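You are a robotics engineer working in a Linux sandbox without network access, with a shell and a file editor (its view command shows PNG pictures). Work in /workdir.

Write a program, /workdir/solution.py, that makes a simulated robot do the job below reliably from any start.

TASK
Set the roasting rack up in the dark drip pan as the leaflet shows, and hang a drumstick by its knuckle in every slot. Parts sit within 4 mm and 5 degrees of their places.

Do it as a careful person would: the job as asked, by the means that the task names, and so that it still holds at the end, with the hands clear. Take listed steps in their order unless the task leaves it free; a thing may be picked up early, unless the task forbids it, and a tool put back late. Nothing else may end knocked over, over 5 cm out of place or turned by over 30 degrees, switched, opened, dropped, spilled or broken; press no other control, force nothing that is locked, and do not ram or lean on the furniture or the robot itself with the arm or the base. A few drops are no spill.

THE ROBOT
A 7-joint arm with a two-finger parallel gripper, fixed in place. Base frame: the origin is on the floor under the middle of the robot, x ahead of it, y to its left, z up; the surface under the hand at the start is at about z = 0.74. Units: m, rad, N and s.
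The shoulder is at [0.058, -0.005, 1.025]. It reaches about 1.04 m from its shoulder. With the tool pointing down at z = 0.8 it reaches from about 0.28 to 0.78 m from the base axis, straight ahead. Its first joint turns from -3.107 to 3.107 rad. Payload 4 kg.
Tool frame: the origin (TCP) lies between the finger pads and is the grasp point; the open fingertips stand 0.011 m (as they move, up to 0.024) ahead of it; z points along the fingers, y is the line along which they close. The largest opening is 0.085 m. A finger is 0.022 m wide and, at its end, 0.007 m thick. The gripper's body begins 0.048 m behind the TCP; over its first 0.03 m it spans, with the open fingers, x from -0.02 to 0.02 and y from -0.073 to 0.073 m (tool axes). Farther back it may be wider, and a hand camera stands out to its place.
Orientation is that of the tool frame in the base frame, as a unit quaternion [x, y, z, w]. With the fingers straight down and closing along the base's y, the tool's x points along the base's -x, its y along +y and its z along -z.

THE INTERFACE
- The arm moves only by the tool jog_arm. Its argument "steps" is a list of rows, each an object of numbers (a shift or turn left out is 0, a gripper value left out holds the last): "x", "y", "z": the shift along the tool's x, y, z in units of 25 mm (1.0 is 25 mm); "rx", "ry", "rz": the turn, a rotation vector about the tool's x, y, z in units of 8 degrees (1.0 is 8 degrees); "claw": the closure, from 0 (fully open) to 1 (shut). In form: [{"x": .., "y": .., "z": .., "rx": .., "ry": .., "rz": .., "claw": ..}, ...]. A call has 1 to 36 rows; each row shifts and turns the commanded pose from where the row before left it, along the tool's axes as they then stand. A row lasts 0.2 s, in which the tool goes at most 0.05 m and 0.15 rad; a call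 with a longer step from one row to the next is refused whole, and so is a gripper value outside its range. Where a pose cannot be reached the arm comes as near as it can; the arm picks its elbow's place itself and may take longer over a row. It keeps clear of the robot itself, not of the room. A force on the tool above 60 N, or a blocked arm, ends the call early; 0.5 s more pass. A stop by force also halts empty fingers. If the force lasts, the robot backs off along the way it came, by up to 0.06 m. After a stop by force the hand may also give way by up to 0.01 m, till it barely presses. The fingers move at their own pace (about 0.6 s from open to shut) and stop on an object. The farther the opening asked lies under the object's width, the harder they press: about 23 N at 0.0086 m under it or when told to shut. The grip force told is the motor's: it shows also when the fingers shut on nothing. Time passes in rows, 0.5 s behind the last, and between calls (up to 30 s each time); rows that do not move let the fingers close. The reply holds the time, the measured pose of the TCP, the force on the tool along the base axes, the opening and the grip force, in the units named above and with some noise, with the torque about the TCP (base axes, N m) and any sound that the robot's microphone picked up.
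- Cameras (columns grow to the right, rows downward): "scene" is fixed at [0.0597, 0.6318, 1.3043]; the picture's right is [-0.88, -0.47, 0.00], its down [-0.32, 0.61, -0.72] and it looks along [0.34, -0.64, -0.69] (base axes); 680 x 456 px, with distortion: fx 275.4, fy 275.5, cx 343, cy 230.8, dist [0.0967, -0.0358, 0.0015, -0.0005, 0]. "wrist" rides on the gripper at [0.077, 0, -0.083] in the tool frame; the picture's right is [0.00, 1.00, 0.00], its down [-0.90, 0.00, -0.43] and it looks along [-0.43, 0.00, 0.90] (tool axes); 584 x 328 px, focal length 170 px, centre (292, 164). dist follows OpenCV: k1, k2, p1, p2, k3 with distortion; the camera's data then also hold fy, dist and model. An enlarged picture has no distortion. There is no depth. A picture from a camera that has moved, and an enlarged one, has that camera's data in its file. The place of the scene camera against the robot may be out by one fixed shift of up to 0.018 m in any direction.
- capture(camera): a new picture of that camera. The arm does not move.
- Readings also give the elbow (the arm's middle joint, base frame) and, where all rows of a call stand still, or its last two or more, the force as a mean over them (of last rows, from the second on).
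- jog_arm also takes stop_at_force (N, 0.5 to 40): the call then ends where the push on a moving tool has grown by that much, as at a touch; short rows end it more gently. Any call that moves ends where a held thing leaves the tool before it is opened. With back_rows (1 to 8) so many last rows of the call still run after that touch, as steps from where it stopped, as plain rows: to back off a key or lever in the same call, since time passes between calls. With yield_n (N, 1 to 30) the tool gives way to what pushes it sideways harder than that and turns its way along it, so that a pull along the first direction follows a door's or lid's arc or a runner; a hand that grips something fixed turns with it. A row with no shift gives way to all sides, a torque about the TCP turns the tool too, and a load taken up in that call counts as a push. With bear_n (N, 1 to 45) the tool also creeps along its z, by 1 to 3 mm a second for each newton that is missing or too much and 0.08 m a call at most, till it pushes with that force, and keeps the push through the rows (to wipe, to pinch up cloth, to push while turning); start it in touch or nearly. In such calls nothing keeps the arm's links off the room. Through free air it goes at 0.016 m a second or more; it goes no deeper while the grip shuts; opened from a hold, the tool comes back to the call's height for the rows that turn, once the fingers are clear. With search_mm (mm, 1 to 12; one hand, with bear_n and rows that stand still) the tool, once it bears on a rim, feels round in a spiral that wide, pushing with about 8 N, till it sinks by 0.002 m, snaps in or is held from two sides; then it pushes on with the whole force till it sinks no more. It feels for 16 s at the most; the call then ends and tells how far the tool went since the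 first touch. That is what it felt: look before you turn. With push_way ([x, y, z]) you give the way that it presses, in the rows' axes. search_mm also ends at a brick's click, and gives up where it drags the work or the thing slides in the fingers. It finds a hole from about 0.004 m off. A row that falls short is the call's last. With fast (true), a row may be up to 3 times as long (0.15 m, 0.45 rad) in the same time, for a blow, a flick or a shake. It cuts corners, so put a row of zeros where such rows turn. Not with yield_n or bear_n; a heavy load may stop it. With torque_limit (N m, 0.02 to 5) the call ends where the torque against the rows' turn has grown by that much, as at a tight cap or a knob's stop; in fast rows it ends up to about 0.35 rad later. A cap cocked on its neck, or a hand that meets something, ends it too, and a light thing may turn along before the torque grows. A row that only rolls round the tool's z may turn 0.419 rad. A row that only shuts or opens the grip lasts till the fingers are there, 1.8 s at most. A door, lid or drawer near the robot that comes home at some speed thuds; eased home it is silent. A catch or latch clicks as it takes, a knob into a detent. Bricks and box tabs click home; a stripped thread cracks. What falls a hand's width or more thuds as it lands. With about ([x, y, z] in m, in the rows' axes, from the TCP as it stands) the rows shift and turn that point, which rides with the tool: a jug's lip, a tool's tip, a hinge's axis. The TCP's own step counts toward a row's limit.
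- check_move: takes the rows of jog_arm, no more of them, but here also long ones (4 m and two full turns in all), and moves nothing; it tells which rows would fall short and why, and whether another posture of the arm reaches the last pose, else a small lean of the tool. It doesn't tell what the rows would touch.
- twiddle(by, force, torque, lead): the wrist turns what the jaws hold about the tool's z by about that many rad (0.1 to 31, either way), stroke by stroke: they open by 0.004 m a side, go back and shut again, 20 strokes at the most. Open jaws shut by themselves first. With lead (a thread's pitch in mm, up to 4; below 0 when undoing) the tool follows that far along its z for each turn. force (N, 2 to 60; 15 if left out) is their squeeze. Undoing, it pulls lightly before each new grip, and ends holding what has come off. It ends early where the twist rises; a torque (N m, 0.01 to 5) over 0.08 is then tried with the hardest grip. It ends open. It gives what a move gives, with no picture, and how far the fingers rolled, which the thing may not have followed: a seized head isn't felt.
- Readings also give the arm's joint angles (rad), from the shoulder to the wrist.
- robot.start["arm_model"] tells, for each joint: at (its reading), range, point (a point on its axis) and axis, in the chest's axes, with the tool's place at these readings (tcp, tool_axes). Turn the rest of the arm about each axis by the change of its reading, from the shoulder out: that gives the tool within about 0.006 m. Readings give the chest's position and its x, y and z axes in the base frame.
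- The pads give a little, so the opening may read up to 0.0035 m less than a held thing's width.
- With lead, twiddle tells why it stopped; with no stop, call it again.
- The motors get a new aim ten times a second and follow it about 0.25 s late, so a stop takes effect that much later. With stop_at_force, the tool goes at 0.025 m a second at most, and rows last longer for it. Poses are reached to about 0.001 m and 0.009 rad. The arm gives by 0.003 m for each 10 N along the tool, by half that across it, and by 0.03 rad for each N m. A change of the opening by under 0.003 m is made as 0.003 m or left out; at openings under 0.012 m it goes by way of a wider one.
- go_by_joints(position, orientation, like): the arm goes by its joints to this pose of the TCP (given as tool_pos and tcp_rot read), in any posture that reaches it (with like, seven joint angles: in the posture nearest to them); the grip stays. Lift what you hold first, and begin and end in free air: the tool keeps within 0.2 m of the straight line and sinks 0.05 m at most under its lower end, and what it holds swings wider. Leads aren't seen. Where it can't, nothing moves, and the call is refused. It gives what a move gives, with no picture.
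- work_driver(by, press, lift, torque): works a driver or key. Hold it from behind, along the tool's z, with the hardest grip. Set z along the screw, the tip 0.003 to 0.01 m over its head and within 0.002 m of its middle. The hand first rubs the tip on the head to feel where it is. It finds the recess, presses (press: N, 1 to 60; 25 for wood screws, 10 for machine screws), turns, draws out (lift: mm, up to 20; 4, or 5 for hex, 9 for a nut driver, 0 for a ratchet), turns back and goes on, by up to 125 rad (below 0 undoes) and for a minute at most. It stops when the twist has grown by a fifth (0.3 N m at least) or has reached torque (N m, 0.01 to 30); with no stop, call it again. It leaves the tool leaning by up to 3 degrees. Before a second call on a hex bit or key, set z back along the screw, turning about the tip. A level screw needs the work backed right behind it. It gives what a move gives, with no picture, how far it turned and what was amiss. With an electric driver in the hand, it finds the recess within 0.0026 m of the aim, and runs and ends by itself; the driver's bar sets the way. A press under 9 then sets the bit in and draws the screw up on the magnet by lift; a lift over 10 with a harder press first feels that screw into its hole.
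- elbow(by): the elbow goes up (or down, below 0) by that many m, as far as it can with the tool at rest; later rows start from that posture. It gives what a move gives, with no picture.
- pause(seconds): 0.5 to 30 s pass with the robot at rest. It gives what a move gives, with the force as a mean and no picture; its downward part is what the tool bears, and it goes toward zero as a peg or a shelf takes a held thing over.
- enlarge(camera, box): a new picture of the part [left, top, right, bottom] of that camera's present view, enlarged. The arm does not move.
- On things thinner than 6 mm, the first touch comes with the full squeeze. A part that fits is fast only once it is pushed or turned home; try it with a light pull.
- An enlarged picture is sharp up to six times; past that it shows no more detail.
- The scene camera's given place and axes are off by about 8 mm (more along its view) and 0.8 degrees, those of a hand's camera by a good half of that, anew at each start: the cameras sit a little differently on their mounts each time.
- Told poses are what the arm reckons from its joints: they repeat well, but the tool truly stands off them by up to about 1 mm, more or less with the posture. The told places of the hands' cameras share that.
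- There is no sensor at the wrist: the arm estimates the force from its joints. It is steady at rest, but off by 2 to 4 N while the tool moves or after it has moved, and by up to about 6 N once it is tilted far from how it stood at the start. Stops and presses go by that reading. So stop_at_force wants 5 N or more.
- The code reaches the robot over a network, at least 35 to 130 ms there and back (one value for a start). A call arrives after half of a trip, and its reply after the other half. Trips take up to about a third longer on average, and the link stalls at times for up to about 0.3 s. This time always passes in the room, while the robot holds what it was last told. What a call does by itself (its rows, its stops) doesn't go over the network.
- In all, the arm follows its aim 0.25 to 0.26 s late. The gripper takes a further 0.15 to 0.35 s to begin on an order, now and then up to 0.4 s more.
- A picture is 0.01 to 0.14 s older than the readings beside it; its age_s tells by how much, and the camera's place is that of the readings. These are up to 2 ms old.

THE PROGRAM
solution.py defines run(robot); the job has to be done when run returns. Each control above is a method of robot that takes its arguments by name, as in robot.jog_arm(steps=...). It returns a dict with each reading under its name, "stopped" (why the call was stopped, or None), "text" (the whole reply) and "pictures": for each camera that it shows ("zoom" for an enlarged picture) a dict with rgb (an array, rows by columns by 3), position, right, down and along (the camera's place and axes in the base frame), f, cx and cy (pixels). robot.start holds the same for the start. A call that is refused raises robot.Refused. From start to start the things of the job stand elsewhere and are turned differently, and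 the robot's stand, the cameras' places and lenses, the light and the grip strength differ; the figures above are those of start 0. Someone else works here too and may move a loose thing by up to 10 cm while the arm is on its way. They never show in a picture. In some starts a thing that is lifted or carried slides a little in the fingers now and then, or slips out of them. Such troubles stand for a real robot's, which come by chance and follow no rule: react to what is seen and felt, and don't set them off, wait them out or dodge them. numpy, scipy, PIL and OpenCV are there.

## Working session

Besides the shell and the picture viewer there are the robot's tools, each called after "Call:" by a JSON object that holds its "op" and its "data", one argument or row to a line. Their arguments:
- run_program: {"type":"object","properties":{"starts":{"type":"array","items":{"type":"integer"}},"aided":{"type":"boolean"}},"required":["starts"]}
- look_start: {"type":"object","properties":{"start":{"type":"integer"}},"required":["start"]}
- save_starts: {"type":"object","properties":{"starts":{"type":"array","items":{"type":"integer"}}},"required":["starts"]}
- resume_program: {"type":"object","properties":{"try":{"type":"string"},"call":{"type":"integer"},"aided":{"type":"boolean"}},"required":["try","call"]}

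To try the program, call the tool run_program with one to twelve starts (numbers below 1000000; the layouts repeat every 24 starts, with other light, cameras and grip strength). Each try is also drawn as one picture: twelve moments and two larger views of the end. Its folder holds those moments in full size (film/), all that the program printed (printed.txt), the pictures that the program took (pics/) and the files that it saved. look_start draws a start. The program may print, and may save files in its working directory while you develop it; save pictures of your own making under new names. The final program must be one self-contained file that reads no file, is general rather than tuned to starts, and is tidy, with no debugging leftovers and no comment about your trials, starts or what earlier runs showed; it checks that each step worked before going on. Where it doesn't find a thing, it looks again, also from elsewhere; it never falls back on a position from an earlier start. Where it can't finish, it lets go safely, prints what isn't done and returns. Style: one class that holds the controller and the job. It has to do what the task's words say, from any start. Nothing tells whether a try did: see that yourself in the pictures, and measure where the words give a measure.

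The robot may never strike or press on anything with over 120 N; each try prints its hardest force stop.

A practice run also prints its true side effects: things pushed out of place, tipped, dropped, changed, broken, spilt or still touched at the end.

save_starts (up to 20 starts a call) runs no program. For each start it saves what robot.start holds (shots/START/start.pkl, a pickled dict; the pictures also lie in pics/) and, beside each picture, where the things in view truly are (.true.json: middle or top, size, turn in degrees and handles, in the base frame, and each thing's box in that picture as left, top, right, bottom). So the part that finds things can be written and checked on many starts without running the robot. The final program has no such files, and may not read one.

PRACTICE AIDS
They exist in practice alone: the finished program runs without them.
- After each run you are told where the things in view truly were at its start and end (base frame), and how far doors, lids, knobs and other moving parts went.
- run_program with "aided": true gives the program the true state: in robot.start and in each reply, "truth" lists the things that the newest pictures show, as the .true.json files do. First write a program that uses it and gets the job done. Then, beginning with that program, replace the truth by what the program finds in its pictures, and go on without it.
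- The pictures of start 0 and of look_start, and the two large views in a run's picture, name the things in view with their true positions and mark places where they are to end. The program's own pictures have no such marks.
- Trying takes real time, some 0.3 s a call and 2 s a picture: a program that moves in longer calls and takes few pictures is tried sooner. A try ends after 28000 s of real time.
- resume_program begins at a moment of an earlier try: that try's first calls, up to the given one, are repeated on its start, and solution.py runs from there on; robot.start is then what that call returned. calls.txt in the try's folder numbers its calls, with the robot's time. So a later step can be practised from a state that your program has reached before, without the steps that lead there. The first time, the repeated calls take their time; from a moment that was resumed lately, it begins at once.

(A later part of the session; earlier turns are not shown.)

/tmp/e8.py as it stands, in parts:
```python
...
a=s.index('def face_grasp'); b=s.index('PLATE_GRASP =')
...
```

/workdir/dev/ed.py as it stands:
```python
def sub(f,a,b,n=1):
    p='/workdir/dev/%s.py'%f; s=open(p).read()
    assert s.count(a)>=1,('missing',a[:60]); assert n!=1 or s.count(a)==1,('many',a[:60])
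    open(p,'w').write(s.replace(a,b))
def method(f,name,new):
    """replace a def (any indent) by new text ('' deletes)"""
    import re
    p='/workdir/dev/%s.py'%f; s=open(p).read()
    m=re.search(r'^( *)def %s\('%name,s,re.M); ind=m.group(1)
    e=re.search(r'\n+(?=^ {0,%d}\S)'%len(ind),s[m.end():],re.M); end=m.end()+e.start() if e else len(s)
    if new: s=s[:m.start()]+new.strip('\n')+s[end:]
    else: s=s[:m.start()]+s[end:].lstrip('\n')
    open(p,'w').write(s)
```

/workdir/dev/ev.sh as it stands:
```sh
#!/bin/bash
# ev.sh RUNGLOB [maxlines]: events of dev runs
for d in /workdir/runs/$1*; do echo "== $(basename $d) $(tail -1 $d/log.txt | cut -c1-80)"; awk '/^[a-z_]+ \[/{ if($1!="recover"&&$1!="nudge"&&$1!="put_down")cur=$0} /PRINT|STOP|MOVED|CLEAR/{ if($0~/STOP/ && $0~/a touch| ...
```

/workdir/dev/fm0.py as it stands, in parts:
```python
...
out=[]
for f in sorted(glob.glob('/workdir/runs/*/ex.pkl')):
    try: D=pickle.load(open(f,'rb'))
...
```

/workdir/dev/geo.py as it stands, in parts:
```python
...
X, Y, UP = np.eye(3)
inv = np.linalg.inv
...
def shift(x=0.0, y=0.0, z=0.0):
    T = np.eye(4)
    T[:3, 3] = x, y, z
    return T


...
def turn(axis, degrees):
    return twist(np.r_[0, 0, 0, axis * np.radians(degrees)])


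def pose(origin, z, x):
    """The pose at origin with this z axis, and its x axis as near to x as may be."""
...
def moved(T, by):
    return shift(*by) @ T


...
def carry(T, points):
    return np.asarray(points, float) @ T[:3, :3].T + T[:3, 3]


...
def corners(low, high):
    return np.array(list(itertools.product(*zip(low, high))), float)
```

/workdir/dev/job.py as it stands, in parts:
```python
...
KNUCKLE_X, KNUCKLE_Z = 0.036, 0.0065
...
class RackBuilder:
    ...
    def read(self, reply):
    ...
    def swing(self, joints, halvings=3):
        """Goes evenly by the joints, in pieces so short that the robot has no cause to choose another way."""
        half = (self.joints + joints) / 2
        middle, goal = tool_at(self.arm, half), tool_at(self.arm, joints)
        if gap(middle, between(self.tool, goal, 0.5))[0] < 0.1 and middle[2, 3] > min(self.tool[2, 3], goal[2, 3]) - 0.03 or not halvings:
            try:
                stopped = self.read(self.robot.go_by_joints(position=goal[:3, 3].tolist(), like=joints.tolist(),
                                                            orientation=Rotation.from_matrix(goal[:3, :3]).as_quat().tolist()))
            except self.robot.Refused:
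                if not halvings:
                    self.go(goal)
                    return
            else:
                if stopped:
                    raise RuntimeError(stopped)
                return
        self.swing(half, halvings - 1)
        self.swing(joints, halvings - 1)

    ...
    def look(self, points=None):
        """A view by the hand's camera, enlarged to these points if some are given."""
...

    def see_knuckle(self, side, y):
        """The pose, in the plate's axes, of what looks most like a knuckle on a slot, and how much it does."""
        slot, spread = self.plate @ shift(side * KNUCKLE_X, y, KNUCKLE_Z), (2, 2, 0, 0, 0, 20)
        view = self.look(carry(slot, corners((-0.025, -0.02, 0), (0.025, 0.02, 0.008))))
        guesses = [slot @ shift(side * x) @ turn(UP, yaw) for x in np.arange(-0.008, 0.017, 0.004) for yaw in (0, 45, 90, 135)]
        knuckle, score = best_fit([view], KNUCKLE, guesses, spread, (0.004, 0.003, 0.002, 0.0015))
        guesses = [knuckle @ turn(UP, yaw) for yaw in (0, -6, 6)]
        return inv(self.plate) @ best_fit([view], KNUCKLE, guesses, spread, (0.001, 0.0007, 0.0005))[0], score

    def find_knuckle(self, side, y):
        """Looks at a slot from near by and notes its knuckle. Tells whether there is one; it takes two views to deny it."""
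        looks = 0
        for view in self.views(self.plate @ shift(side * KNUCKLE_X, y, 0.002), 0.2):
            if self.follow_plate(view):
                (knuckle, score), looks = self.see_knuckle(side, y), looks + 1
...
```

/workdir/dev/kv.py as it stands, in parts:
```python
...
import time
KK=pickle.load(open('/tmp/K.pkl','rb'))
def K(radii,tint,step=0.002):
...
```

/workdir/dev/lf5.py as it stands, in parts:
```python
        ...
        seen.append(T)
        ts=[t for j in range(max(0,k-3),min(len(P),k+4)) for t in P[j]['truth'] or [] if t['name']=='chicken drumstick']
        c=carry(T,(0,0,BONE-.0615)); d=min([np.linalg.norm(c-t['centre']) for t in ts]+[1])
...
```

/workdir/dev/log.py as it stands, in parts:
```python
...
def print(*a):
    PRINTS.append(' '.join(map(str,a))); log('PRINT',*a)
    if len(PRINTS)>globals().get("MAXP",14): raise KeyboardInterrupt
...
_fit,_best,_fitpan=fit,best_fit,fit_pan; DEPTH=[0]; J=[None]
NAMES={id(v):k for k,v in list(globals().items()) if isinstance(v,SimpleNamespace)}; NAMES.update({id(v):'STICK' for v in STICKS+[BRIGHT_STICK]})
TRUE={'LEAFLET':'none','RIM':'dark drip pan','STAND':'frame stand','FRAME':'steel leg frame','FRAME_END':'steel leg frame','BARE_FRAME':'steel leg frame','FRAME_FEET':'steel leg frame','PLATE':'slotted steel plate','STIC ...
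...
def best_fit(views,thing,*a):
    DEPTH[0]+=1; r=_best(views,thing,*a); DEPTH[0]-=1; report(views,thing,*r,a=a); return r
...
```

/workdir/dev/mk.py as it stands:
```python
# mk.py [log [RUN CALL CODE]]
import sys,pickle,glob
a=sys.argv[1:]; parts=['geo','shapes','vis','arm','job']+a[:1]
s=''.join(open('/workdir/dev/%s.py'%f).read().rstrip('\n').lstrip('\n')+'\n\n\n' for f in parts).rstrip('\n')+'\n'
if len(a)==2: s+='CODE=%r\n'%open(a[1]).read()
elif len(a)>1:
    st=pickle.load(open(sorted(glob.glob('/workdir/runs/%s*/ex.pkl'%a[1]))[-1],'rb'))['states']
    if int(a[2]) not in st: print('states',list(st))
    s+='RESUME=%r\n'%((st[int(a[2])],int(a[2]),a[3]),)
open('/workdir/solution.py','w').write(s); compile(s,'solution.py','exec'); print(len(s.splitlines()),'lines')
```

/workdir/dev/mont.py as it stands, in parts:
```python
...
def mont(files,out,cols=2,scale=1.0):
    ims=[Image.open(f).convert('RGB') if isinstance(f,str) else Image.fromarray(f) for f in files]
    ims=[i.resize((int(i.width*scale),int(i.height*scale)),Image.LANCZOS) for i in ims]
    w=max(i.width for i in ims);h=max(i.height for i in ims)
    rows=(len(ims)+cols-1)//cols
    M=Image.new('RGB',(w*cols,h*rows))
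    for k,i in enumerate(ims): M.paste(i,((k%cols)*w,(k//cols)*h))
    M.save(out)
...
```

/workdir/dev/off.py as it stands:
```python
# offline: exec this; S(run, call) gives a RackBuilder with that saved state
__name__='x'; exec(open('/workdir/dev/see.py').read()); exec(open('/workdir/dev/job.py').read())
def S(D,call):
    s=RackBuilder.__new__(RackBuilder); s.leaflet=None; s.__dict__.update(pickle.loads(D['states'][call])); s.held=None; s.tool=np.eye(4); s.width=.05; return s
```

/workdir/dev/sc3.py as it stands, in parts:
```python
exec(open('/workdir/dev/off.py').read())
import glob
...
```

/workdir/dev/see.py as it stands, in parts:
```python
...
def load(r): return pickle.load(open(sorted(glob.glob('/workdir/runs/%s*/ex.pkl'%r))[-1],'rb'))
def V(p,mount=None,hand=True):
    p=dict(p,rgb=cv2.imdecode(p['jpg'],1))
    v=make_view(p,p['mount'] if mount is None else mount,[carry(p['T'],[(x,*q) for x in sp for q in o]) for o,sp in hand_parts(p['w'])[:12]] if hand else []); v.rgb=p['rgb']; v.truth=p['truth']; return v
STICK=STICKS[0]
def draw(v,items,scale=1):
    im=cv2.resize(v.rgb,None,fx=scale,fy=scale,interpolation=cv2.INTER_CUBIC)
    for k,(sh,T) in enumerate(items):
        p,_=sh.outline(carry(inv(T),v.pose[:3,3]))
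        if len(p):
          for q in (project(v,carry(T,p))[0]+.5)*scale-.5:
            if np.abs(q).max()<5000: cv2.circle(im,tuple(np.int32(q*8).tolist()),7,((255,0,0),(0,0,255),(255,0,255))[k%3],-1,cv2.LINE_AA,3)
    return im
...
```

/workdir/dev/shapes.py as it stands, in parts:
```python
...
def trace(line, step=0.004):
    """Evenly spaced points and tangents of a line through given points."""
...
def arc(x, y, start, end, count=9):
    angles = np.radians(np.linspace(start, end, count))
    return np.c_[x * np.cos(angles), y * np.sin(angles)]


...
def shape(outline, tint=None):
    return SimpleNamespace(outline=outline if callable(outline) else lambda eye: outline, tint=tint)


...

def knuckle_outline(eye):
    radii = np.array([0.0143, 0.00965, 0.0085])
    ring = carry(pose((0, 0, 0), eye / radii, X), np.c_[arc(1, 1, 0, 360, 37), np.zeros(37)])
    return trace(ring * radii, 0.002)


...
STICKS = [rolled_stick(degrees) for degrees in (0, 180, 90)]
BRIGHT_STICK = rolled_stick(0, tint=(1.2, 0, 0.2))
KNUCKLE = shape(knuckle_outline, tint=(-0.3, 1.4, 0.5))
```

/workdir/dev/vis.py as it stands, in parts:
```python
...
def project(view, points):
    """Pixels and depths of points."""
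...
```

View /workdir/m1.png

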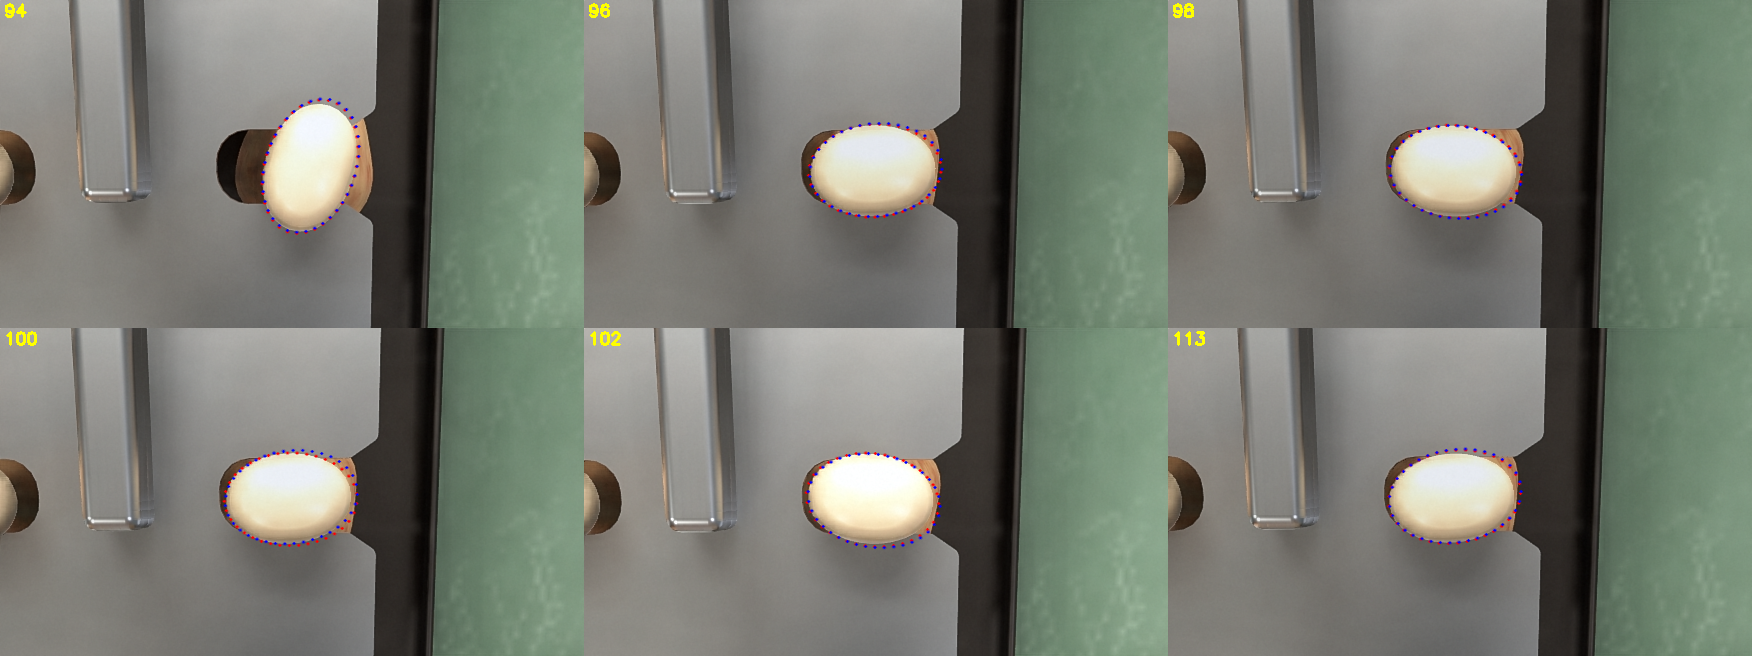

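```bash
cd /workdir; cat > /tmp/k2.py <<'E'
exec(open('/workdir/dev/off.py').read())
C=[]
for f in sorted(glob.glob('/workdir/runs/*/ex.pkl')):
    r=f.split('/')[-2]
    if int(r[:3])<37: continue
    D=pickle.load(open(f,'rb')); F=D['fits']
    for k in sorted({k for k,n,T,s in F if n=='KNUCKLE'}):
        p=D['pics'][k]; (T,s)=[(T,s) for j,n,T,s in F if j==k and n=='KNUCKLE'][0]
        ts=[t for t in p['truth'] or [] if t['name']=='chicken drumstick' and t['centre'][2]>.83 and np.linalg.norm(np.subtract(t['centre'],T[:3,3])[:2])<.006]
        if ts and s>.5 and np.linalg.norm(np.array(p['position'])[:2]-T[:2,3])<.02 and ts[0]['tilt']<3:
            q=dict(p,truth=ts); q['jpg']=cv2.imencode('.jpg',cv2.imdecode(p['jpg'],1),[1,97,cv2.IMWRITE_JPEG_SAMPLING_FACTOR,cv2.IMWRITE_JPEG_SAMPLING_FACTOR_444])[1]; C.append((r,k,q,T))
pickle.dump(C,open('/tmp/K.pkl','wb')); print(len(C))
E
python /tmp/k2.py
cat > /tmp/k3.py <<'E'
exec(open('/workdir/dev/off.py').read())
C=pickle.load(open('/tmp/K.pkl','rb')); Vs=None
def test(name,fn):
    R=[]
    for r,k,p,T in C:
        v=V(p,hand=False); t=p['truth'][0]; A,s=fn(v,T)
        e=v.pose[:3,3]; q=e+(A[:3,3]-e)*(T[2,3]-e[2])/(A[2,3]-e[2])
        yaw=(np.degrees(np.arctan2(A[1,0],A[0,0]))-t['yaw']+90)%180-90
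        R.append([(t['yaw']+45+90)%180-90,yaw,*(1000*carry(inv(turn(UP,-45)),q-t['centre']))[:2],(A[2,3]-T[2,3])*1000,s,r=='047_start131'])
    R=np.array(R); a=R[np.abs(R[:,0])<12]; b=R[np.abs(R[:,0])>=12]
    print(name,len(a),'yaw sd %.2f'%a[:,1].std(),'mean %.2f'%a[:,1].mean(),'pct',np.percentile(np.abs(a[:,1]),[90,99,100]),'xy sd',a[:,2:4].std(0),'z',np.percentile(a[:,4],[0,5,50,95,100]),'score',np.percentile(a[:,5],[0,5,50]),'| turned sd %.2f'%b[:,1].std(),'| 131 sd %.2f'%a[a[:,6]==1,1].std(),flush=True)
G=lambda T:[T@turn(UP,y) for y in(0,-6,6)]
if len(sys.argv)<2:
  test('old',lambda v,T:best_fit([v],KNUCKLE,G(T),(2,2,0,0,0,20),(0.001,0.0007,0.0005)))
  test('z8',lambda v,T:best_fit([v],KNUCKLE,G(T),(2,2,8,0,0,20),(0.001,0.0007,0.0005)))
  test('z8g',lambda v,T:best_fit([v],KNUCKLE,[A@shift(0,0,z) for A in G(T) for z in(0,-.01)],(2,2,8,0,0,20),(0.001,0.0007,0.0005)))
  test('z8w',lambda v,T:best_fit([v],KNUCKLE,[A@shift(0,0,z) for A in G(T) for z in(0,-.01)],(2,2,8,0,0,20),(0.0015,0.001,0.0007,0.0005)))
E
python /tmp/k3.py
```

```text
1148
old 823 yaw sd 0.83 mean -0.31 pct [1.35 3.22 4.43] xy sd [0.65 0.63] z [0. 0. 0. 0. 0.] score [0.49 0.7  0.86] | turned sd 0.52 | 131 sd 2.56
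z8 823 yaw sd 0.69 mean -0.34 pct [1.28 2.28 3.75] xy sd [0.64 0.64] z [-8.68 -2.51  0.63  1.39  2.01] score [0.65 0.76 0.92] | turned sd 0.40 | 131 sd 0.40
z8g 823 yaw sd 0.76 mean -0.35 pct [1.53 2.72 3.75] xy sd [0.65 0.63] z [-9.12 -2.65  0.61  1.37  2.01] score [0.67 0.78 0.92] | turned sd 0.42 | 131 sd 0.95
z8w 823 yaw sd 0.74 mean -0.36 pct [1.42 2.41 3.78] xy sd [0.64 0.63] z [-10.94  -2.57   0.61   1.37   1.99] score [0.62 0.78 0.92] | turned sd 0.41 | 131 sd 0.95
```

```bash
cd /workdir; cat > /tmp/k4.py <<'E'
import sys; sys.argv=[0,0]; exec(open('/tmp/k3.py').read())
R=[]
for i,(r,k,p,T) in enumerate(C):
    t=p['truth'][0]
    if abs((t['yaw']+45+90)%180-90)>12: continue
    v=V(p,hand=False); A,s=best_fit([v],KNUCKLE,G(T),(2,2,8,0,0,20),(0.001,0.0007,0.0005))
    R.append((abs((np.degrees(np.arctan2(A[1,0],A[0,0]))-t['yaw']+90)%180-90),i,A,s))
R.sort(key=lambda x:-x[0]); ims=[]
for e,i,A,s in R[:12]:
    r,k,p,T=C[i]; v=V(p,hand=False); im=draw(v,[(KNUCKLE,A)],2); c=np.int32(project(v,A[:3,3])[0]*2); im=im[max(c[1]-150,0):c[1]+150,c[0]-190:c[0]+190].copy()
    cv2.putText(im,'%s %d e%.1f z%.1f s%.2f'%(r[:3]+':'+r[9:],k,e,(A[2,3]-T[2,3])*1000,s),(4,16),0,.55,(255,255,0),2); ims.append(im)
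mont(ims,'/workdir/m1.png',4,1)
E
python /tmp/k4.py
```

```text
(no output)
```

View /workdir/m1.png

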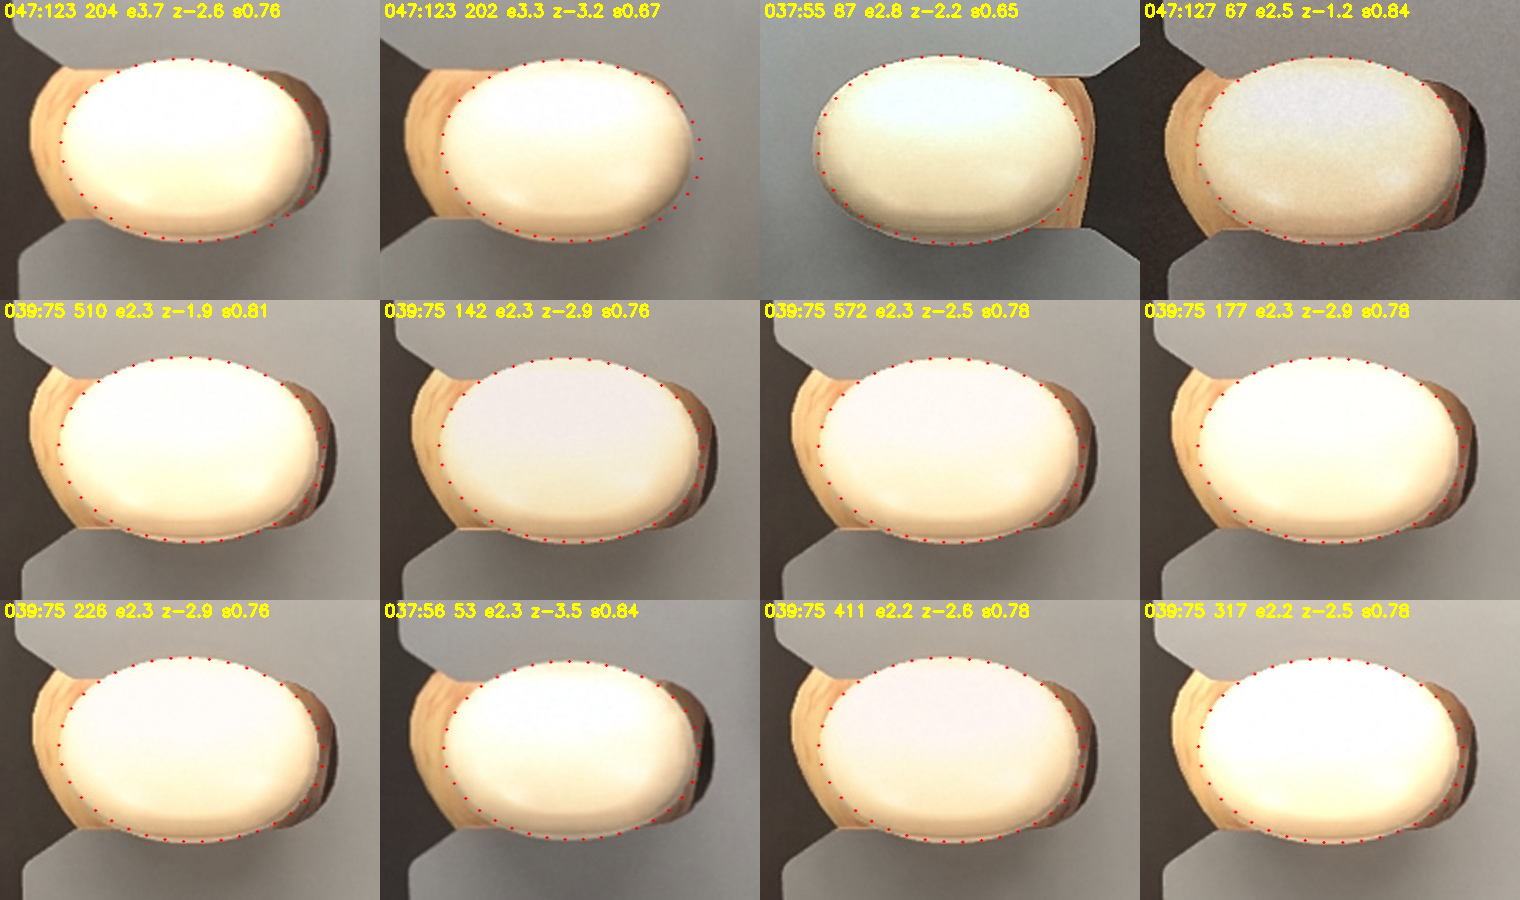

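```bash
cd /workdir; cat > /tmp/k5.py <<'E'
import sys; sys.argv=[0,0]; exec(open('/tmp/k3.py').read())
def kn(a,b=0.00965):
    radii=np.array([a,b,0.0085])
    def o(eye):
        ring = carry(pose((0, 0, 0), eye / radii, X), np.c_[arc(1, 1, 0, 360, 37), np.zeros(37)])
        return trace(ring * radii, 0.002)
    return shape(o,tint=(-0.3, 1.4, 0.5))
for L in ((.014,),(.0143,.0137),(.0144,.014,.0136)):
    S_=[kn(a) for a in L]
    test(str(L),lambda v,T:max((best_fit([v],K,G(T),(2,2,8,0,0,20),(0.001,0.0007,0.0005)) for K in S_),key=lambda f:f[1]))
E
python /tmp/k5.py
```

```text
(0.014,) 823 yaw sd 0.85 mean -0.45 pct [1.72 2.28 2.98] xy sd [0.63 0.63] z [-7.48 -0.9   2.62  3.77  4.43] score [0.59 0.73 0.84] | turned sd 0.53 | 131 sd 0.53
(0.0143, 0.0137) 823 yaw sd 0.60 mean -0.29 pct [1.22 1.99 2.47] xy sd [0.64 0.63] z [-5.24 -0.43  0.8   1.62  3.48] score [0.69 0.85 0.92] | turned sd 0.39 | 131 sd 0.60
(0.0144, 0.014, 0.0136) 823 yaw sd 0.59 mean -0.26 pct [1.2  1.95 2.14] xy sd [0.64 0.63] z [-7.48 -0.56  0.34  2.22  3.37] score [0.78 0.87 0.94] | turned sd 0.40 | 131 sd 0.58
```

```bash
cd /workdir; python - <<'E'
import sys; sys.path.insert(0,'/workdir/dev')
from ed import *
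sub('shapes','''def knuckle_outline(eye):
    radii = np.array([0.0143, 0.00965, 0.0085])
    ring = carry(pose((0, 0, 0), eye / radii, X), np.c_[arc(1, 1, 0, 360, 37), np.zeros(37)])
    return trace(ring * radii, 0.002)
''','''def knuckle_shape(*radii):
    ring = np.c_[arc(1, 1, 0, 360, 37), np.zeros(37)]
    return shape(lambda eye: trace(carry(pose((0, 0, 0), eye / radii, X), ring) * radii, 0.002), tint=(-0.3, 1.4, 0.5))
''')
sub('shapes','''KNUCKLE = shape(knuckle_outline, tint=(-0.3, 1.4, 0.5))''','''KNUCKLES = [knuckle_shape(length, 0.00965, 0.0085) for length in (0.0143, 0.0137)]''')
method('job','see_knuckle','''
    def see_knuckle(self, side, y):
        """The pose, in the plate's axes, of what looks most like a knuckle on a slot, and how much it does."""
        slot = self.plate @ shift(side * KNUCKLE_X, y, KNUCKLE_Z)
        view = self.look(carry(slot, corners((-0.025, -0.02, 0), (0.025, 0.02, 0.008))))
        guesses = [slot @ shift(side * x) @ turn(UP, yaw) for x in np.arange(-0.008, 0.017, 0.004) for yaw in (0, 45, 90, 135)]
        knuckle, score = best_fit([view], KNUCKLES[0], guesses, (2, 2, 0, 0, 0, 20), (0.004, 0.003, 0.002, 0.0015))
        guesses = [knuckle @ turn(UP, yaw) for yaw in (0, -6, 6)]
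        # Knuckles differ in size. The fit takes that up as height, which is then undone along the line of sight.
        fits = [best_fit([view], thing, guesses, (2, 2, 8, 0, 0, 20), (0.001, 0.0007, 0.0005)) for thing in KNUCKLES]
        knuckle = max(fits, key=lambda found: found[1])[0]
        sight = knuckle[:3, 3] - view.pose[:3, 3]
        return inv(self.plate) @ moved(knuckle, sight * (slot - knuckle)[2, 3] / sight[2]), score
''')
sub('log',"NAMES.update({id(v):'STICK' for v in STICKS+[BRIGHT_STICK]})","NAMES.update({id(v):'STICK' for v in STICKS+[BRIGHT_STICK]}); NAMES.update({id(v):'KNUCKLE' for v in KNUCKLES})")
sub('see',"STICK=STICKS[0]","STICK=STICKS[0]; KNUCKLE=KNUCKLES[0]")
E
python dev/mk.py log; grep -B3 -A12 "no free way" runs/047_start126/log.txt | cut -c1-150
```

```text
1663 lines
    inhand [ 0.8 -4.6  0.2  9.2 -0.8  0.5]
    plan tilt 16 roll 0 m 0.11
    CLEAR 10.3 (np.float64(0.015341949034296976),)
PRINT Trouble with a drumstick: there is no free way
recover [] t=477 call=261
put_down [] t=477 call=261
    STOP 480.7 stopped in row 6: the held thing left the tool; the commanded pose is now the measured one 
PRINT Trouble with a drumstick: it slipped out of the fingers
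recover [] t=481 call=263
    MOVED chicken drumstick [0.223, 0.412, 0.77] 38.0 96
    fit 68 PLATE follow_plate 0.94 [-0.4 -0.1  1.   0.   0.   0.2] 
    fit 69 KNUCKLE see_knuckle 0.74 [-0.5 -0.5  0.3  0.   0.  -1.6] 
    fit 70 KNUCKLE see_knuckle 0.95 [-0.5 -0.6  0.3  0.   0.  -1.3] 
    fit 71 KNUCKLE see_knuckle 1.00 [-0.4 -0.3  0.3  0.   0.   0.1] 
    knuckles -1,84:36.3/0 -1,28:36.4/1 -1,-28:36.4/0
hang [-1.0, -0.084] t=494 call=274
```

Call:
{"op": "run_program", "data": {
  "starts": [123,131,144,145,146,147],
  "aided": true
}}

```text
start 123: the program ran to its end; ended at 1228 s after 682 calls; force stops 0; side effects: none; picture: runs/048_start123/film.png
truly, at the start (base frame, m): dark drip pan middle [0.549, 0.345, 0.767], turned -46.0 degrees; steel leg frame middle [0.783, 0.085, 0.824], turned -46.0 degrees; steel leg frame middle [0.841, 0.14, 0.824], turned -46.0 degrees; slotted steel plate middle [0.223, 0.649, 0.764], turned -52.0 degrees; chicken drumstick middle [0.334, 0.408, 0.77], turned 47.0 degrees; chicken drumstick middle [0.391, 0.455, 0.77], turned 44.0 degrees; chicken drumstick middle [0.441, 0.505, 0.77], turned 40.0 degrees; chicken drumstick middle [0.501, 0.558, 0.77], turned 43.0 degrees; chicken drumstick middle [0.606, 0.128, 0.77], turned -141.0 degrees; chicken drumstick middle [0.651, 0.182, 0.77], turned -135.0 degrees; chicken drumstick middle [0.712, 0.231, 0.77], turned -137.0 degrees; chicken drumstick middle [0.763, 0.281, 0.77], turned -132.0 degrees; green cutting board middle [0.549, 0.345, 0.746], turned -46.0 degrees
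truly, at the end (base frame, m): dark drip pan middle [0.548, 0.346, 0.767], turned -46.0 degrees; steel leg frame middle [0.637, 0.431, 0.822], turned -46.0 degrees; steel leg frame middle [0.46, 0.262, 0.822], turned -46.0 degrees; slotted steel plate middle [0.549, 0.346, 0.89], turned -46.0 degrees; chicken drumstick middle [0.585, 0.43, 0.834], turned -46.0 degrees; chicken drumstick middle [0.463, 0.314, 0.834], turned -46.0 degrees; chicken drumstick middle [0.504, 0.352, 0.834], turned -46.0 degrees; chicken drumstick middle [0.544, 0.392, 0.834], turned -46.0 degrees; chicken drumstick middle [0.513, 0.261, 0.834], turned -46.0 degrees; chicken drumstick middle [0.554, 0.3, 0.834], turned -47.0 degrees; chicken drumstick middle [0.595, 0.338, 0.834], turned -47.0 degrees; chicken drumstick middle [0.633, 0.377, 0.834], turned -46.0 degrees; green cutting board middle [0.549, 0.345, 0.746], turned -46.0 degrees; frame stand middle [0.812, 0.113, 0.767], turned -46.0 degrees; drumstick rack leaflet middle [0.779, 0.631, 0.873], turned -46.0 degrees
a drumstick: the plate isn't where it was | a drumstick: the plate isn't where it was | a drumstick: the plate isn't where it was | a drumstick: it slid in the fingers | a drumstick: it slipped out of the fingers | Done: the rack stands and eight drumsticks hang in it.

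start 131: the program ran to its end; ended at 742 s after 438 calls; force stops 0; side effects: none; picture: runs/048_start131/film.png
truly, at the start (base frame, m): dark drip pan middle [0.535, 0.353, 0.767], turned -45.0 degrees; steel leg frame middle [0.773, 0.096, 0.824], turned -45.0 degrees; steel leg frame middle [0.83, 0.152, 0.824], turned -45.0 degrees; slotted steel plate middle [0.246, 0.668, 0.764], turned -71.0 degrees; chicken drumstick middle [0.32, 0.412, 0.77], turned 48.0 degrees; chicken drumstick middle [0.375, 0.46, 0.77], turned 45.0 degrees; chicken drumstick middle [0.425, 0.511, 0.77], turned 40.0 degrees; chicken drumstick middle [0.484, 0.564, 0.77], turned 44.0 degrees; chicken drumstick middle [0.596, 0.136, 0.77], turned -140.0 degrees; chicken drumstick middle [0.639, 0.191, 0.77], turned -134.0 degrees; chicken drumstick middle [0.7, 0.241, 0.77], turned -136.0 degrees; chicken drumstick middle [0.75, 0.292, 0.77], turned -131.0 degrees; green cutting board middle [0.535, 0.353, 0.746], turned -45.0 degrees
truly, at the end (base frame, m): dark drip pan middle [0.535, 0.353, 0.767], turned -45.0 degrees; steel leg frame middle [0.622, 0.439, 0.822], turned -45.0 degrees; steel leg frame middle [0.448, 0.268, 0.822], turned -45.0 degrees; slotted steel plate middle [0.535, 0.354, 0.89], turned -45.0 degrees; chicken drumstick middle [0.449, 0.32, 0.834], turned -45.0 degrees; chicken drumstick middle [0.488, 0.36, 0.834], turned -44.0 degrees; chicken drumstick middle [0.53, 0.398, 0.834], turned -45.0 degrees; chicken drumstick middle [0.57, 0.437, 0.834], turned -45.0 degrees; chicken drumstick middle [0.5, 0.27, 0.834], turned -45.0 degrees; chicken drumstick middle [0.54, 0.309, 0.834], turned -45.0 degrees; chicken drumstick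 middle [0.58, 0.348, 0.834], turned -46.0 degrees; chicken drumstick middle [0.62, 0.387, 0.834], turned -46.0 degrees; green cutting board middle [0.535, 0.353, 0.746], turned -45.0 degrees; drumstick rack leaflet middle [0.805, 0.476, 0.873], turned -44.0 degrees; frame stand middle [0.803, 0.125, 0.767], turned -45.0 degrees
Done: the rack stands and eight drumsticks hang in it.

start 144: the program ran to its end; ended at 3130 s after 1520 calls; force stops 0; side effects: none; picture: runs/048_start144/film.png
truly, at the start (base frame, m): dark drip pan middle [0.513, 0.179, 0.767], turned -45.0 degrees; steel leg frame middle [0.751, -0.078, 0.824], turned -45.0 degrees; steel leg frame middle [0.808, -0.022, 0.824], turned -45.0 degrees; slotted steel plate middle [0.221, 0.439, 0.764], turned -60.0 degrees; chicken drumstick middle [0.298, 0.239, 0.77], turned 48.0 degrees; chicken drumstick middle [0.354, 0.287, 0.77], turned 45.0 degrees; chicken drumstick middle [0.403, 0.337, 0.77], turned 40.0 degrees; chicken drumstick middle [0.463, 0.391, 0.77], turned 44.0 degrees; chicken drumstick middle [0.573, -0.037, 0.77], turned -140.0 degrees; chicken drumstick middle [0.617, 0.017, 0.77], turned -134.0 degrees; chicken drumstick middle [0.678, 0.067, 0.77], turned -136.0 degrees; chicken drumstick middle [0.728, 0.118, 0.77], turned -131.0 degrees
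truly, at the end (base frame, m): dark drip pan middle [0.513, 0.179, 0.767], turned -45.0 degrees; steel leg frame middle [0.426, 0.094, 0.822], turned -45.0 degrees; steel leg frame middle [0.6, 0.265, 0.822], turned -45.0 degrees; slotted steel plate middle [0.514, 0.18, 0.89], turned -46.0 degrees; chicken drumstick middle [0.469, 0.187, 0.834], turned -46.0 degrees; chicken drumstick middle [0.509, 0.225, 0.834], turned -46.0 degrees; chicken drumstick middle [0.55, 0.264, 0.834], turned -46.0 degrees; chicken drumstick middle [0.52, 0.134, 0.834], turned -45.0 degrees; chicken drumstick middle [0.56, 0.174, 0.834], turned -46.0 degrees; chicken drumstick middle [0.6, 0.212, 0.834], turned -46.0 degrees; chicken drumstick middle [0.428, 0.147, 0.834], turned -46.0 degrees; drumstick rack leaflet middle [0.725, 0.387, 0.873], turned -42.0 degrees; green cutting board middle [0.513, 0.179, 0.746], turned -45.0 degrees
a drumstick: it slipped out of the fingers | a drumstick: it can't be hung as it is held | a drumstick: it slipped out of the fingers | a drumstick: no drumstick is in reach | a drumstick: no drumstick is in reach | a drumstick: no drumstick is in reach | a drumstick: no drumstick is in reach | a drumstick: no drumstick is in reach | a drumstick: the fingers didn't close on it | a drumstick: no dr

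start 145: the program ran to its end; ended at 791 s after 473 calls; force stops 0; side effects: none; picture: runs/048_start145/film.png
truly, at the start (base frame, m): dark drip pan middle [0.494, 0.274, 0.767], turned -43.0 degrees; steel leg frame middle [0.742, 0.027, 0.824], turned -43.0 degrees; steel leg frame middle [0.797, 0.085, 0.824], turned -43.0 degrees; slotted steel plate middle [0.208, 0.582, 0.764], turned -106.0 degrees; chicken drumstick middle [0.277, 0.325, 0.77], turned 50.0 degrees; chicken drumstick middle [0.33, 0.375, 0.77], turned 47.0 degrees; chicken drumstick middle [0.378, 0.428, 0.77], turned 43.0 degrees; chicken drumstick middle [0.435, 0.484, 0.77], turned 46.0 degrees; chicken drumstick middle [0.563, 0.06, 0.77], turned -137.0 degrees; chicken drumstick middle [0.605, 0.117, 0.77], turned -131.0 degrees; chicken drumstick middle [0.664, 0.169, 0.77], turned -134.0 degrees; chicken drumstick middle [0.711, 0.222, 0.77], turned -129.0 degrees; green cutting board middle [0.494, 0.274, 0.746], turned -43.0 degrees; frame stand middle [0.771, 0.057, 0.767], turned -43.0 degrees
truly, at the end (base frame, m): dark drip pan middle [0.494, 0.274, 0.767], turned -43.0 degrees; steel leg frame middle [0.41, 0.185, 0.822], turned -43.0 degrees; steel leg frame middle [0.577, 0.363, 0.822], turned -43.0 degrees; slotted steel plate middle [0.493, 0.274, 0.89], turned -43.0 degrees; chicken drumstick middle [0.41, 0.238, 0.834], turned -43.0 degrees; chicken drumstick middle [0.447, 0.279, 0.834], turned -43.0 degrees; chicken drumstick middle [0.486, 0.321, 0.834], turned -43.0 degrees; chicken drumstick middle [0.524, 0.361, 0.834], turned -43.0 degrees; chicken drumstick middle [0.462, 0.19, 0.834], turned -43.0 degrees; chicken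 drumstick middle [0.498, 0.228, 0.834], turned -43.0 degrees; chicken drumstick middle [0.539, 0.27, 0.834], turned -43.0 degrees; chicken drumstick middle [0.577, 0.312, 0.834], turned -44.0 degrees; green cutting board middle [0.494, 0.274, 0.746], turned -43.0 degrees; frame stand middle [0.771, 0.057, 0.767], turned -43.0 degrees; drumstick rack leaflet middle [0.738, 0.53, 0.873], turned -28.0 degrees
Done: the rack stands and eight drumsticks hang in it.

start 146: the program ran to its end; ended at 877 s after 515 calls; force stops 0; side effects: none; picture: runs/048_start146/film.png
truly, at the start (base frame, m): dark drip pan middle [0.558, 0.204, 0.767], turned -47.0 degrees; steel leg frame middle [0.79, -0.058, 0.824], turned -47.0 degrees; steel leg frame middle [0.849, -0.003, 0.824], turned -47.0 degrees; slotted steel plate middle [0.277, 0.532, 0.764], turned 25.0 degrees; chicken drumstick middle [0.345, 0.269, 0.77], turned 46.0 degrees; chicken drumstick middle [0.401, 0.315, 0.77], turned 44.0 degrees; chicken drumstick middle [0.452, 0.365, 0.77], turned 39.0 degrees; chicken drumstick middle [0.512, 0.417, 0.77], turned 43.0 degrees; chicken drumstick middle [0.614, -0.013, 0.77], turned -141.0 degrees; chicken drumstick middle [0.659, 0.04, 0.77], turned -135.0 degrees; chicken drumstick middle [0.721, 0.089, 0.77], turned -137.0 degrees; chicken drumstick middle [0.772, 0.138, 0.77], turned -133.0 degrees; green cutting board middle [0.558, 0.204, 0.746], turned -47.0 degrees
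truly, at the end (base frame, m): dark drip pan middle [0.558, 0.204, 0.767], turned -47.0 degrees; steel leg frame middle [0.47, 0.121, 0.822], turned -47.0 degrees; steel leg frame middle [0.647, 0.288, 0.822], turned -47.0 degrees; slotted steel plate middle [0.558, 0.206, 0.89], turned -47.0 degrees; chicken drumstick middle [0.472, 0.174, 0.834], turned -46.0 degrees; chicken drumstick middle [0.512, 0.212, 0.834], turned -47.0 degrees; chicken drumstick middle [0.554, 0.251, 0.834], turned -47.0 degrees; chicken drumstick middle [0.595, 0.289, 0.834], turned -47.0 degrees; chicken drumstick middle [0.522, 0.122, 0.834], turned -47.0 degrees; chicken drumstick middle [0.563, 0.161, 0.834], turned -48.0 degrees; chicken drumstick middle [0.603, 0.198, 0.834], turned -45.0 degrees; chicken drumstick middle [0.644, 0.237, 0.834], turned -46.0 degrees; green cutting board middle [0.558, 0.204, 0.746], turned -47.0 degrees; frame stand middle [0.821, -0.029, 0.767], turned -47.0 degrees; drumstick rack leaflet middle [0.764, 0.472, 0.873], turned -32.0 degrees
Done: the rack stands and eight drumsticks hang in it.

start 147: the program ran to its end; ended at 780 s after 458 calls; force stops 0; side effects: none; picture: runs/048_start147/film.png
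truly, at the start (base frame, m): dark drip pan middle [0.549, 0.345, 0.767], turned -46.0 degrees; steel leg frame middle [0.783, 0.085, 0.824], turned -46.0 degrees; steel leg frame middle [0.841, 0.14, 0.824], turned -46.0 degrees; slotted steel plate middle [0.223, 0.649, 0.764], turned -52.0 degrees; chicken drumstick middle [0.334, 0.408, 0.77], turned 47.0 degrees; chicken drumstick middle [0.391, 0.455, 0.77], turned 44.0 degrees; chicken drumstick middle [0.441, 0.505, 0.77], turned 40.0 degrees; chicken drumstick middle [0.501, 0.558, 0.77], turned 43.0 degrees; chicken drumstick middle [0.606, 0.128, 0.77], turned -141.0 degrees; chicken drumstick middle [0.651, 0.182, 0.77], turned -135.0 degrees; chicken drumstick middle [0.712, 0.231, 0.77], turned -137.0 degrees; chicken drumstick middle [0.763, 0.281, 0.77], turned -132.0 degrees
truly, at the end (base frame, m): dark drip pan middle [0.549, 0.345, 0.767], turned -46.0 degrees; steel leg frame middle [0.636, 0.43, 0.822], turned -46.0 degrees; steel leg frame middle [0.461, 0.26, 0.822], turned -46.0 degrees; slotted steel plate middle [0.55, 0.347, 0.89], turned -46.0 degrees; chicken drumstick middle [0.465, 0.313, 0.834], turned -46.0 degrees; chicken drumstick middle [0.505, 0.352, 0.834], turned -46.0 degrees; chicken drumstick middle [0.545, 0.392, 0.834], turned -46.0 degrees; chicken drumstick middle [0.586, 0.43, 0.834], turned -46.0 degrees; chicken drumstick middle [0.515, 0.262, 0.834], turned -46.0 degrees; chicken drumstick middle [0.556, 0.301, 0.834], turned -46.0 degrees; chicken drumstick middle [0.595, 0.34, 0.834], turned -46.0 degrees; chicken drumstick middle [0.636, 0.38, 0.834], turned -46.0 degrees; green cutting board middle [0.549, 0.345, 0.746], turned -46.0 degrees; frame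 stand middle [0.813, 0.114, 0.767], turned -46.0 degrees; drumstick rack leaflet middle [0.779, 0.631, 0.873], turned -46.0 degrees
Done: the rack stands and eight drumsticks hang in it.
```

```bash
cd /workdir; bash dev/ev.sh 048 | grep -v "force on the tool changed by as much as was asked | $"; grep -B5 "plate isn't where\|slid in" runs/048_start123/log.txt | cut -c1-130
```

```text
== 048_start123 END t=1226 calls=682 pics=200 real=2146 cpu=95
hang [-1.0, 0.084] t=200 call=98: the plate isn't where it was | 
hang [-1.0, 0.084] t=282 call=140: the plate isn't where it was | 
hang [-1.0, 0.084] t=358 call=178: the plate isn't where it was | 
hang [-1.0, 0.084] t=437 call=217: it slid in the fingers | CLEAR 3.8 () | 
hang [-1.0, 0.084] t=521 call=261: STOP 548.2 the held thing left the tool | it slipped out of the fingers | 
centre_plate [] t=1199 call=663: PRINT Done: the rack stands and eight drumsticks hang in it. | 

== 048_start131 END t=742 calls=438 pics=121 real=1219 cpu=59
centre_plate [] t=708 call=416: PRINT Done: the rack stands and eight drumsticks hang in it. | 

== 048_start144 END t=3130 calls=1520 pics=638 real=6221 cpu=450
hang [-1.0, -0.028] t=353 call=183: STOP 390.0 the held thing left the tool | it slipped out of the fingers | 
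hang [-1.0, -0.084] t=533 call=270: it can't be hung as it is held | CLEAR -1.1 () | 
hang [-1.0, -0.084] t=605 call=310: STOP 633.5 the held thing left the tool | it slipped out of the fingers | MOVED drumstick [0.165, 0.159, 0.063] -138.0 96 | 
hang [1.0, -0.084] t=1105 call=577: no drumstick is in reach | 
hang [1.0, -0.084] t=1285 call=662: no drumstick is in reach | 
hang [1.0, -0.084] t=1466 call=745: no drumstick is in reach | 
hang [1.0, -0.084] t=1646 call=828: no drumstick is in reach | 
hang [1.0, -0.084] t=1827 call=911: no drumstick is in reach | 
hang [1.0, -0.084] t=2020 call=1003: the fingers didn't close on it | 
hang [1.0, -0.084] t=2124 call=1057: no drumstick is in reach | 

== 048_start145 END t=790 calls=473 pics=125 real=1333 cpu=61
centre_plate [] t=761 call=454: PRINT Done: the rack stands and eight drumsticks hang in it. | 

== 048_start146 END t=876 calls=515 pics=129 real=1504 cpu=61
centre_plate [] t=847 call=496: PRINT Done: the rack stands and eight drumsticks hang in it. | 

== 048_start147 END t=778 calls=458 pics=121 real=1329 cpu=61
centre_plate [] t=751 call=439: PRINT Done: the rack stands and eight drumsticks hang in it. | 

    plan tilt 10 roll -39 m 0.36
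    fit 30 STICK measure_stick 0.78 [ 0.9 -1.9  4.7 -0.7 -4.5 -2.8] 
    inhand [-0.7 -1.8  0.4 -0.1  0.6  0.1]
    fit 30 PLATE best_near 0.35 [-2.6  0.6  3.5  0.   0.  -0.3] 
    fit 30 PLATE best_near 0.31 [-41.1  83.1  -0.9   0.    0.   38.8] 
PRINT Trouble with a drumstick: the plate isn't where it was
--
    plan tilt 13 roll -50 m 0.38
    fit 43 STICK measure_stick 0.87 [ 3.8 -4.1  4.4 -4.  -9.9  2. ] 
    inhand [-0.6 -0.8  0.9  0.4  0.4  0.1]
    fit 43 PLATE best_near 0.31 [ 1.1  1.5  2.1  0.   0.  -0.4] 
    fit 43 PLATE best_near 0.32 [ 8.9  7.9  2.3  0.   0.  -0.2] 
PRINT Trouble with a drumstick: the plate isn't where it was
--
    plan tilt 10 roll -39 m 0.36
    fit 56 STICK measure_stick 0.89 [ 0.5 -2.2  4.7 -1.3 -3.7  0.9] 
    inhand [-1.1 -0.6  1.8 -3.8  0.4  0.2]
    fit 56 PLATE best_near 0.35 [-2.4  0.6  3.7  0.   0.  -0.4] 
    fit 56 PLATE best_near 0.27 [-41.6  83.1  -0.6   0.    0.   39. ] 
PRINT Trouble with a drumstick: the plate isn't where it was
--
    fit 69 PLATE best_near 0.47 [-1.6  1.3  5.6  0.   0.   0.8] 
    fit 69 PLATE best_near 0.34 [10.   8.8  1.6  0.   0.  -0.3] 
    plan tilt 19 roll -39 m 0.39
    fit 70 STICK measure_stick 0.76 [ 3.9 -6.7  5.5 -5.6 -8.9  2.8] 
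    inhand [-0.1 -5.6  1.4 -3.7 -0.1 -0.4]
PRINT Trouble with a drumstick: it slid in the fingers
```

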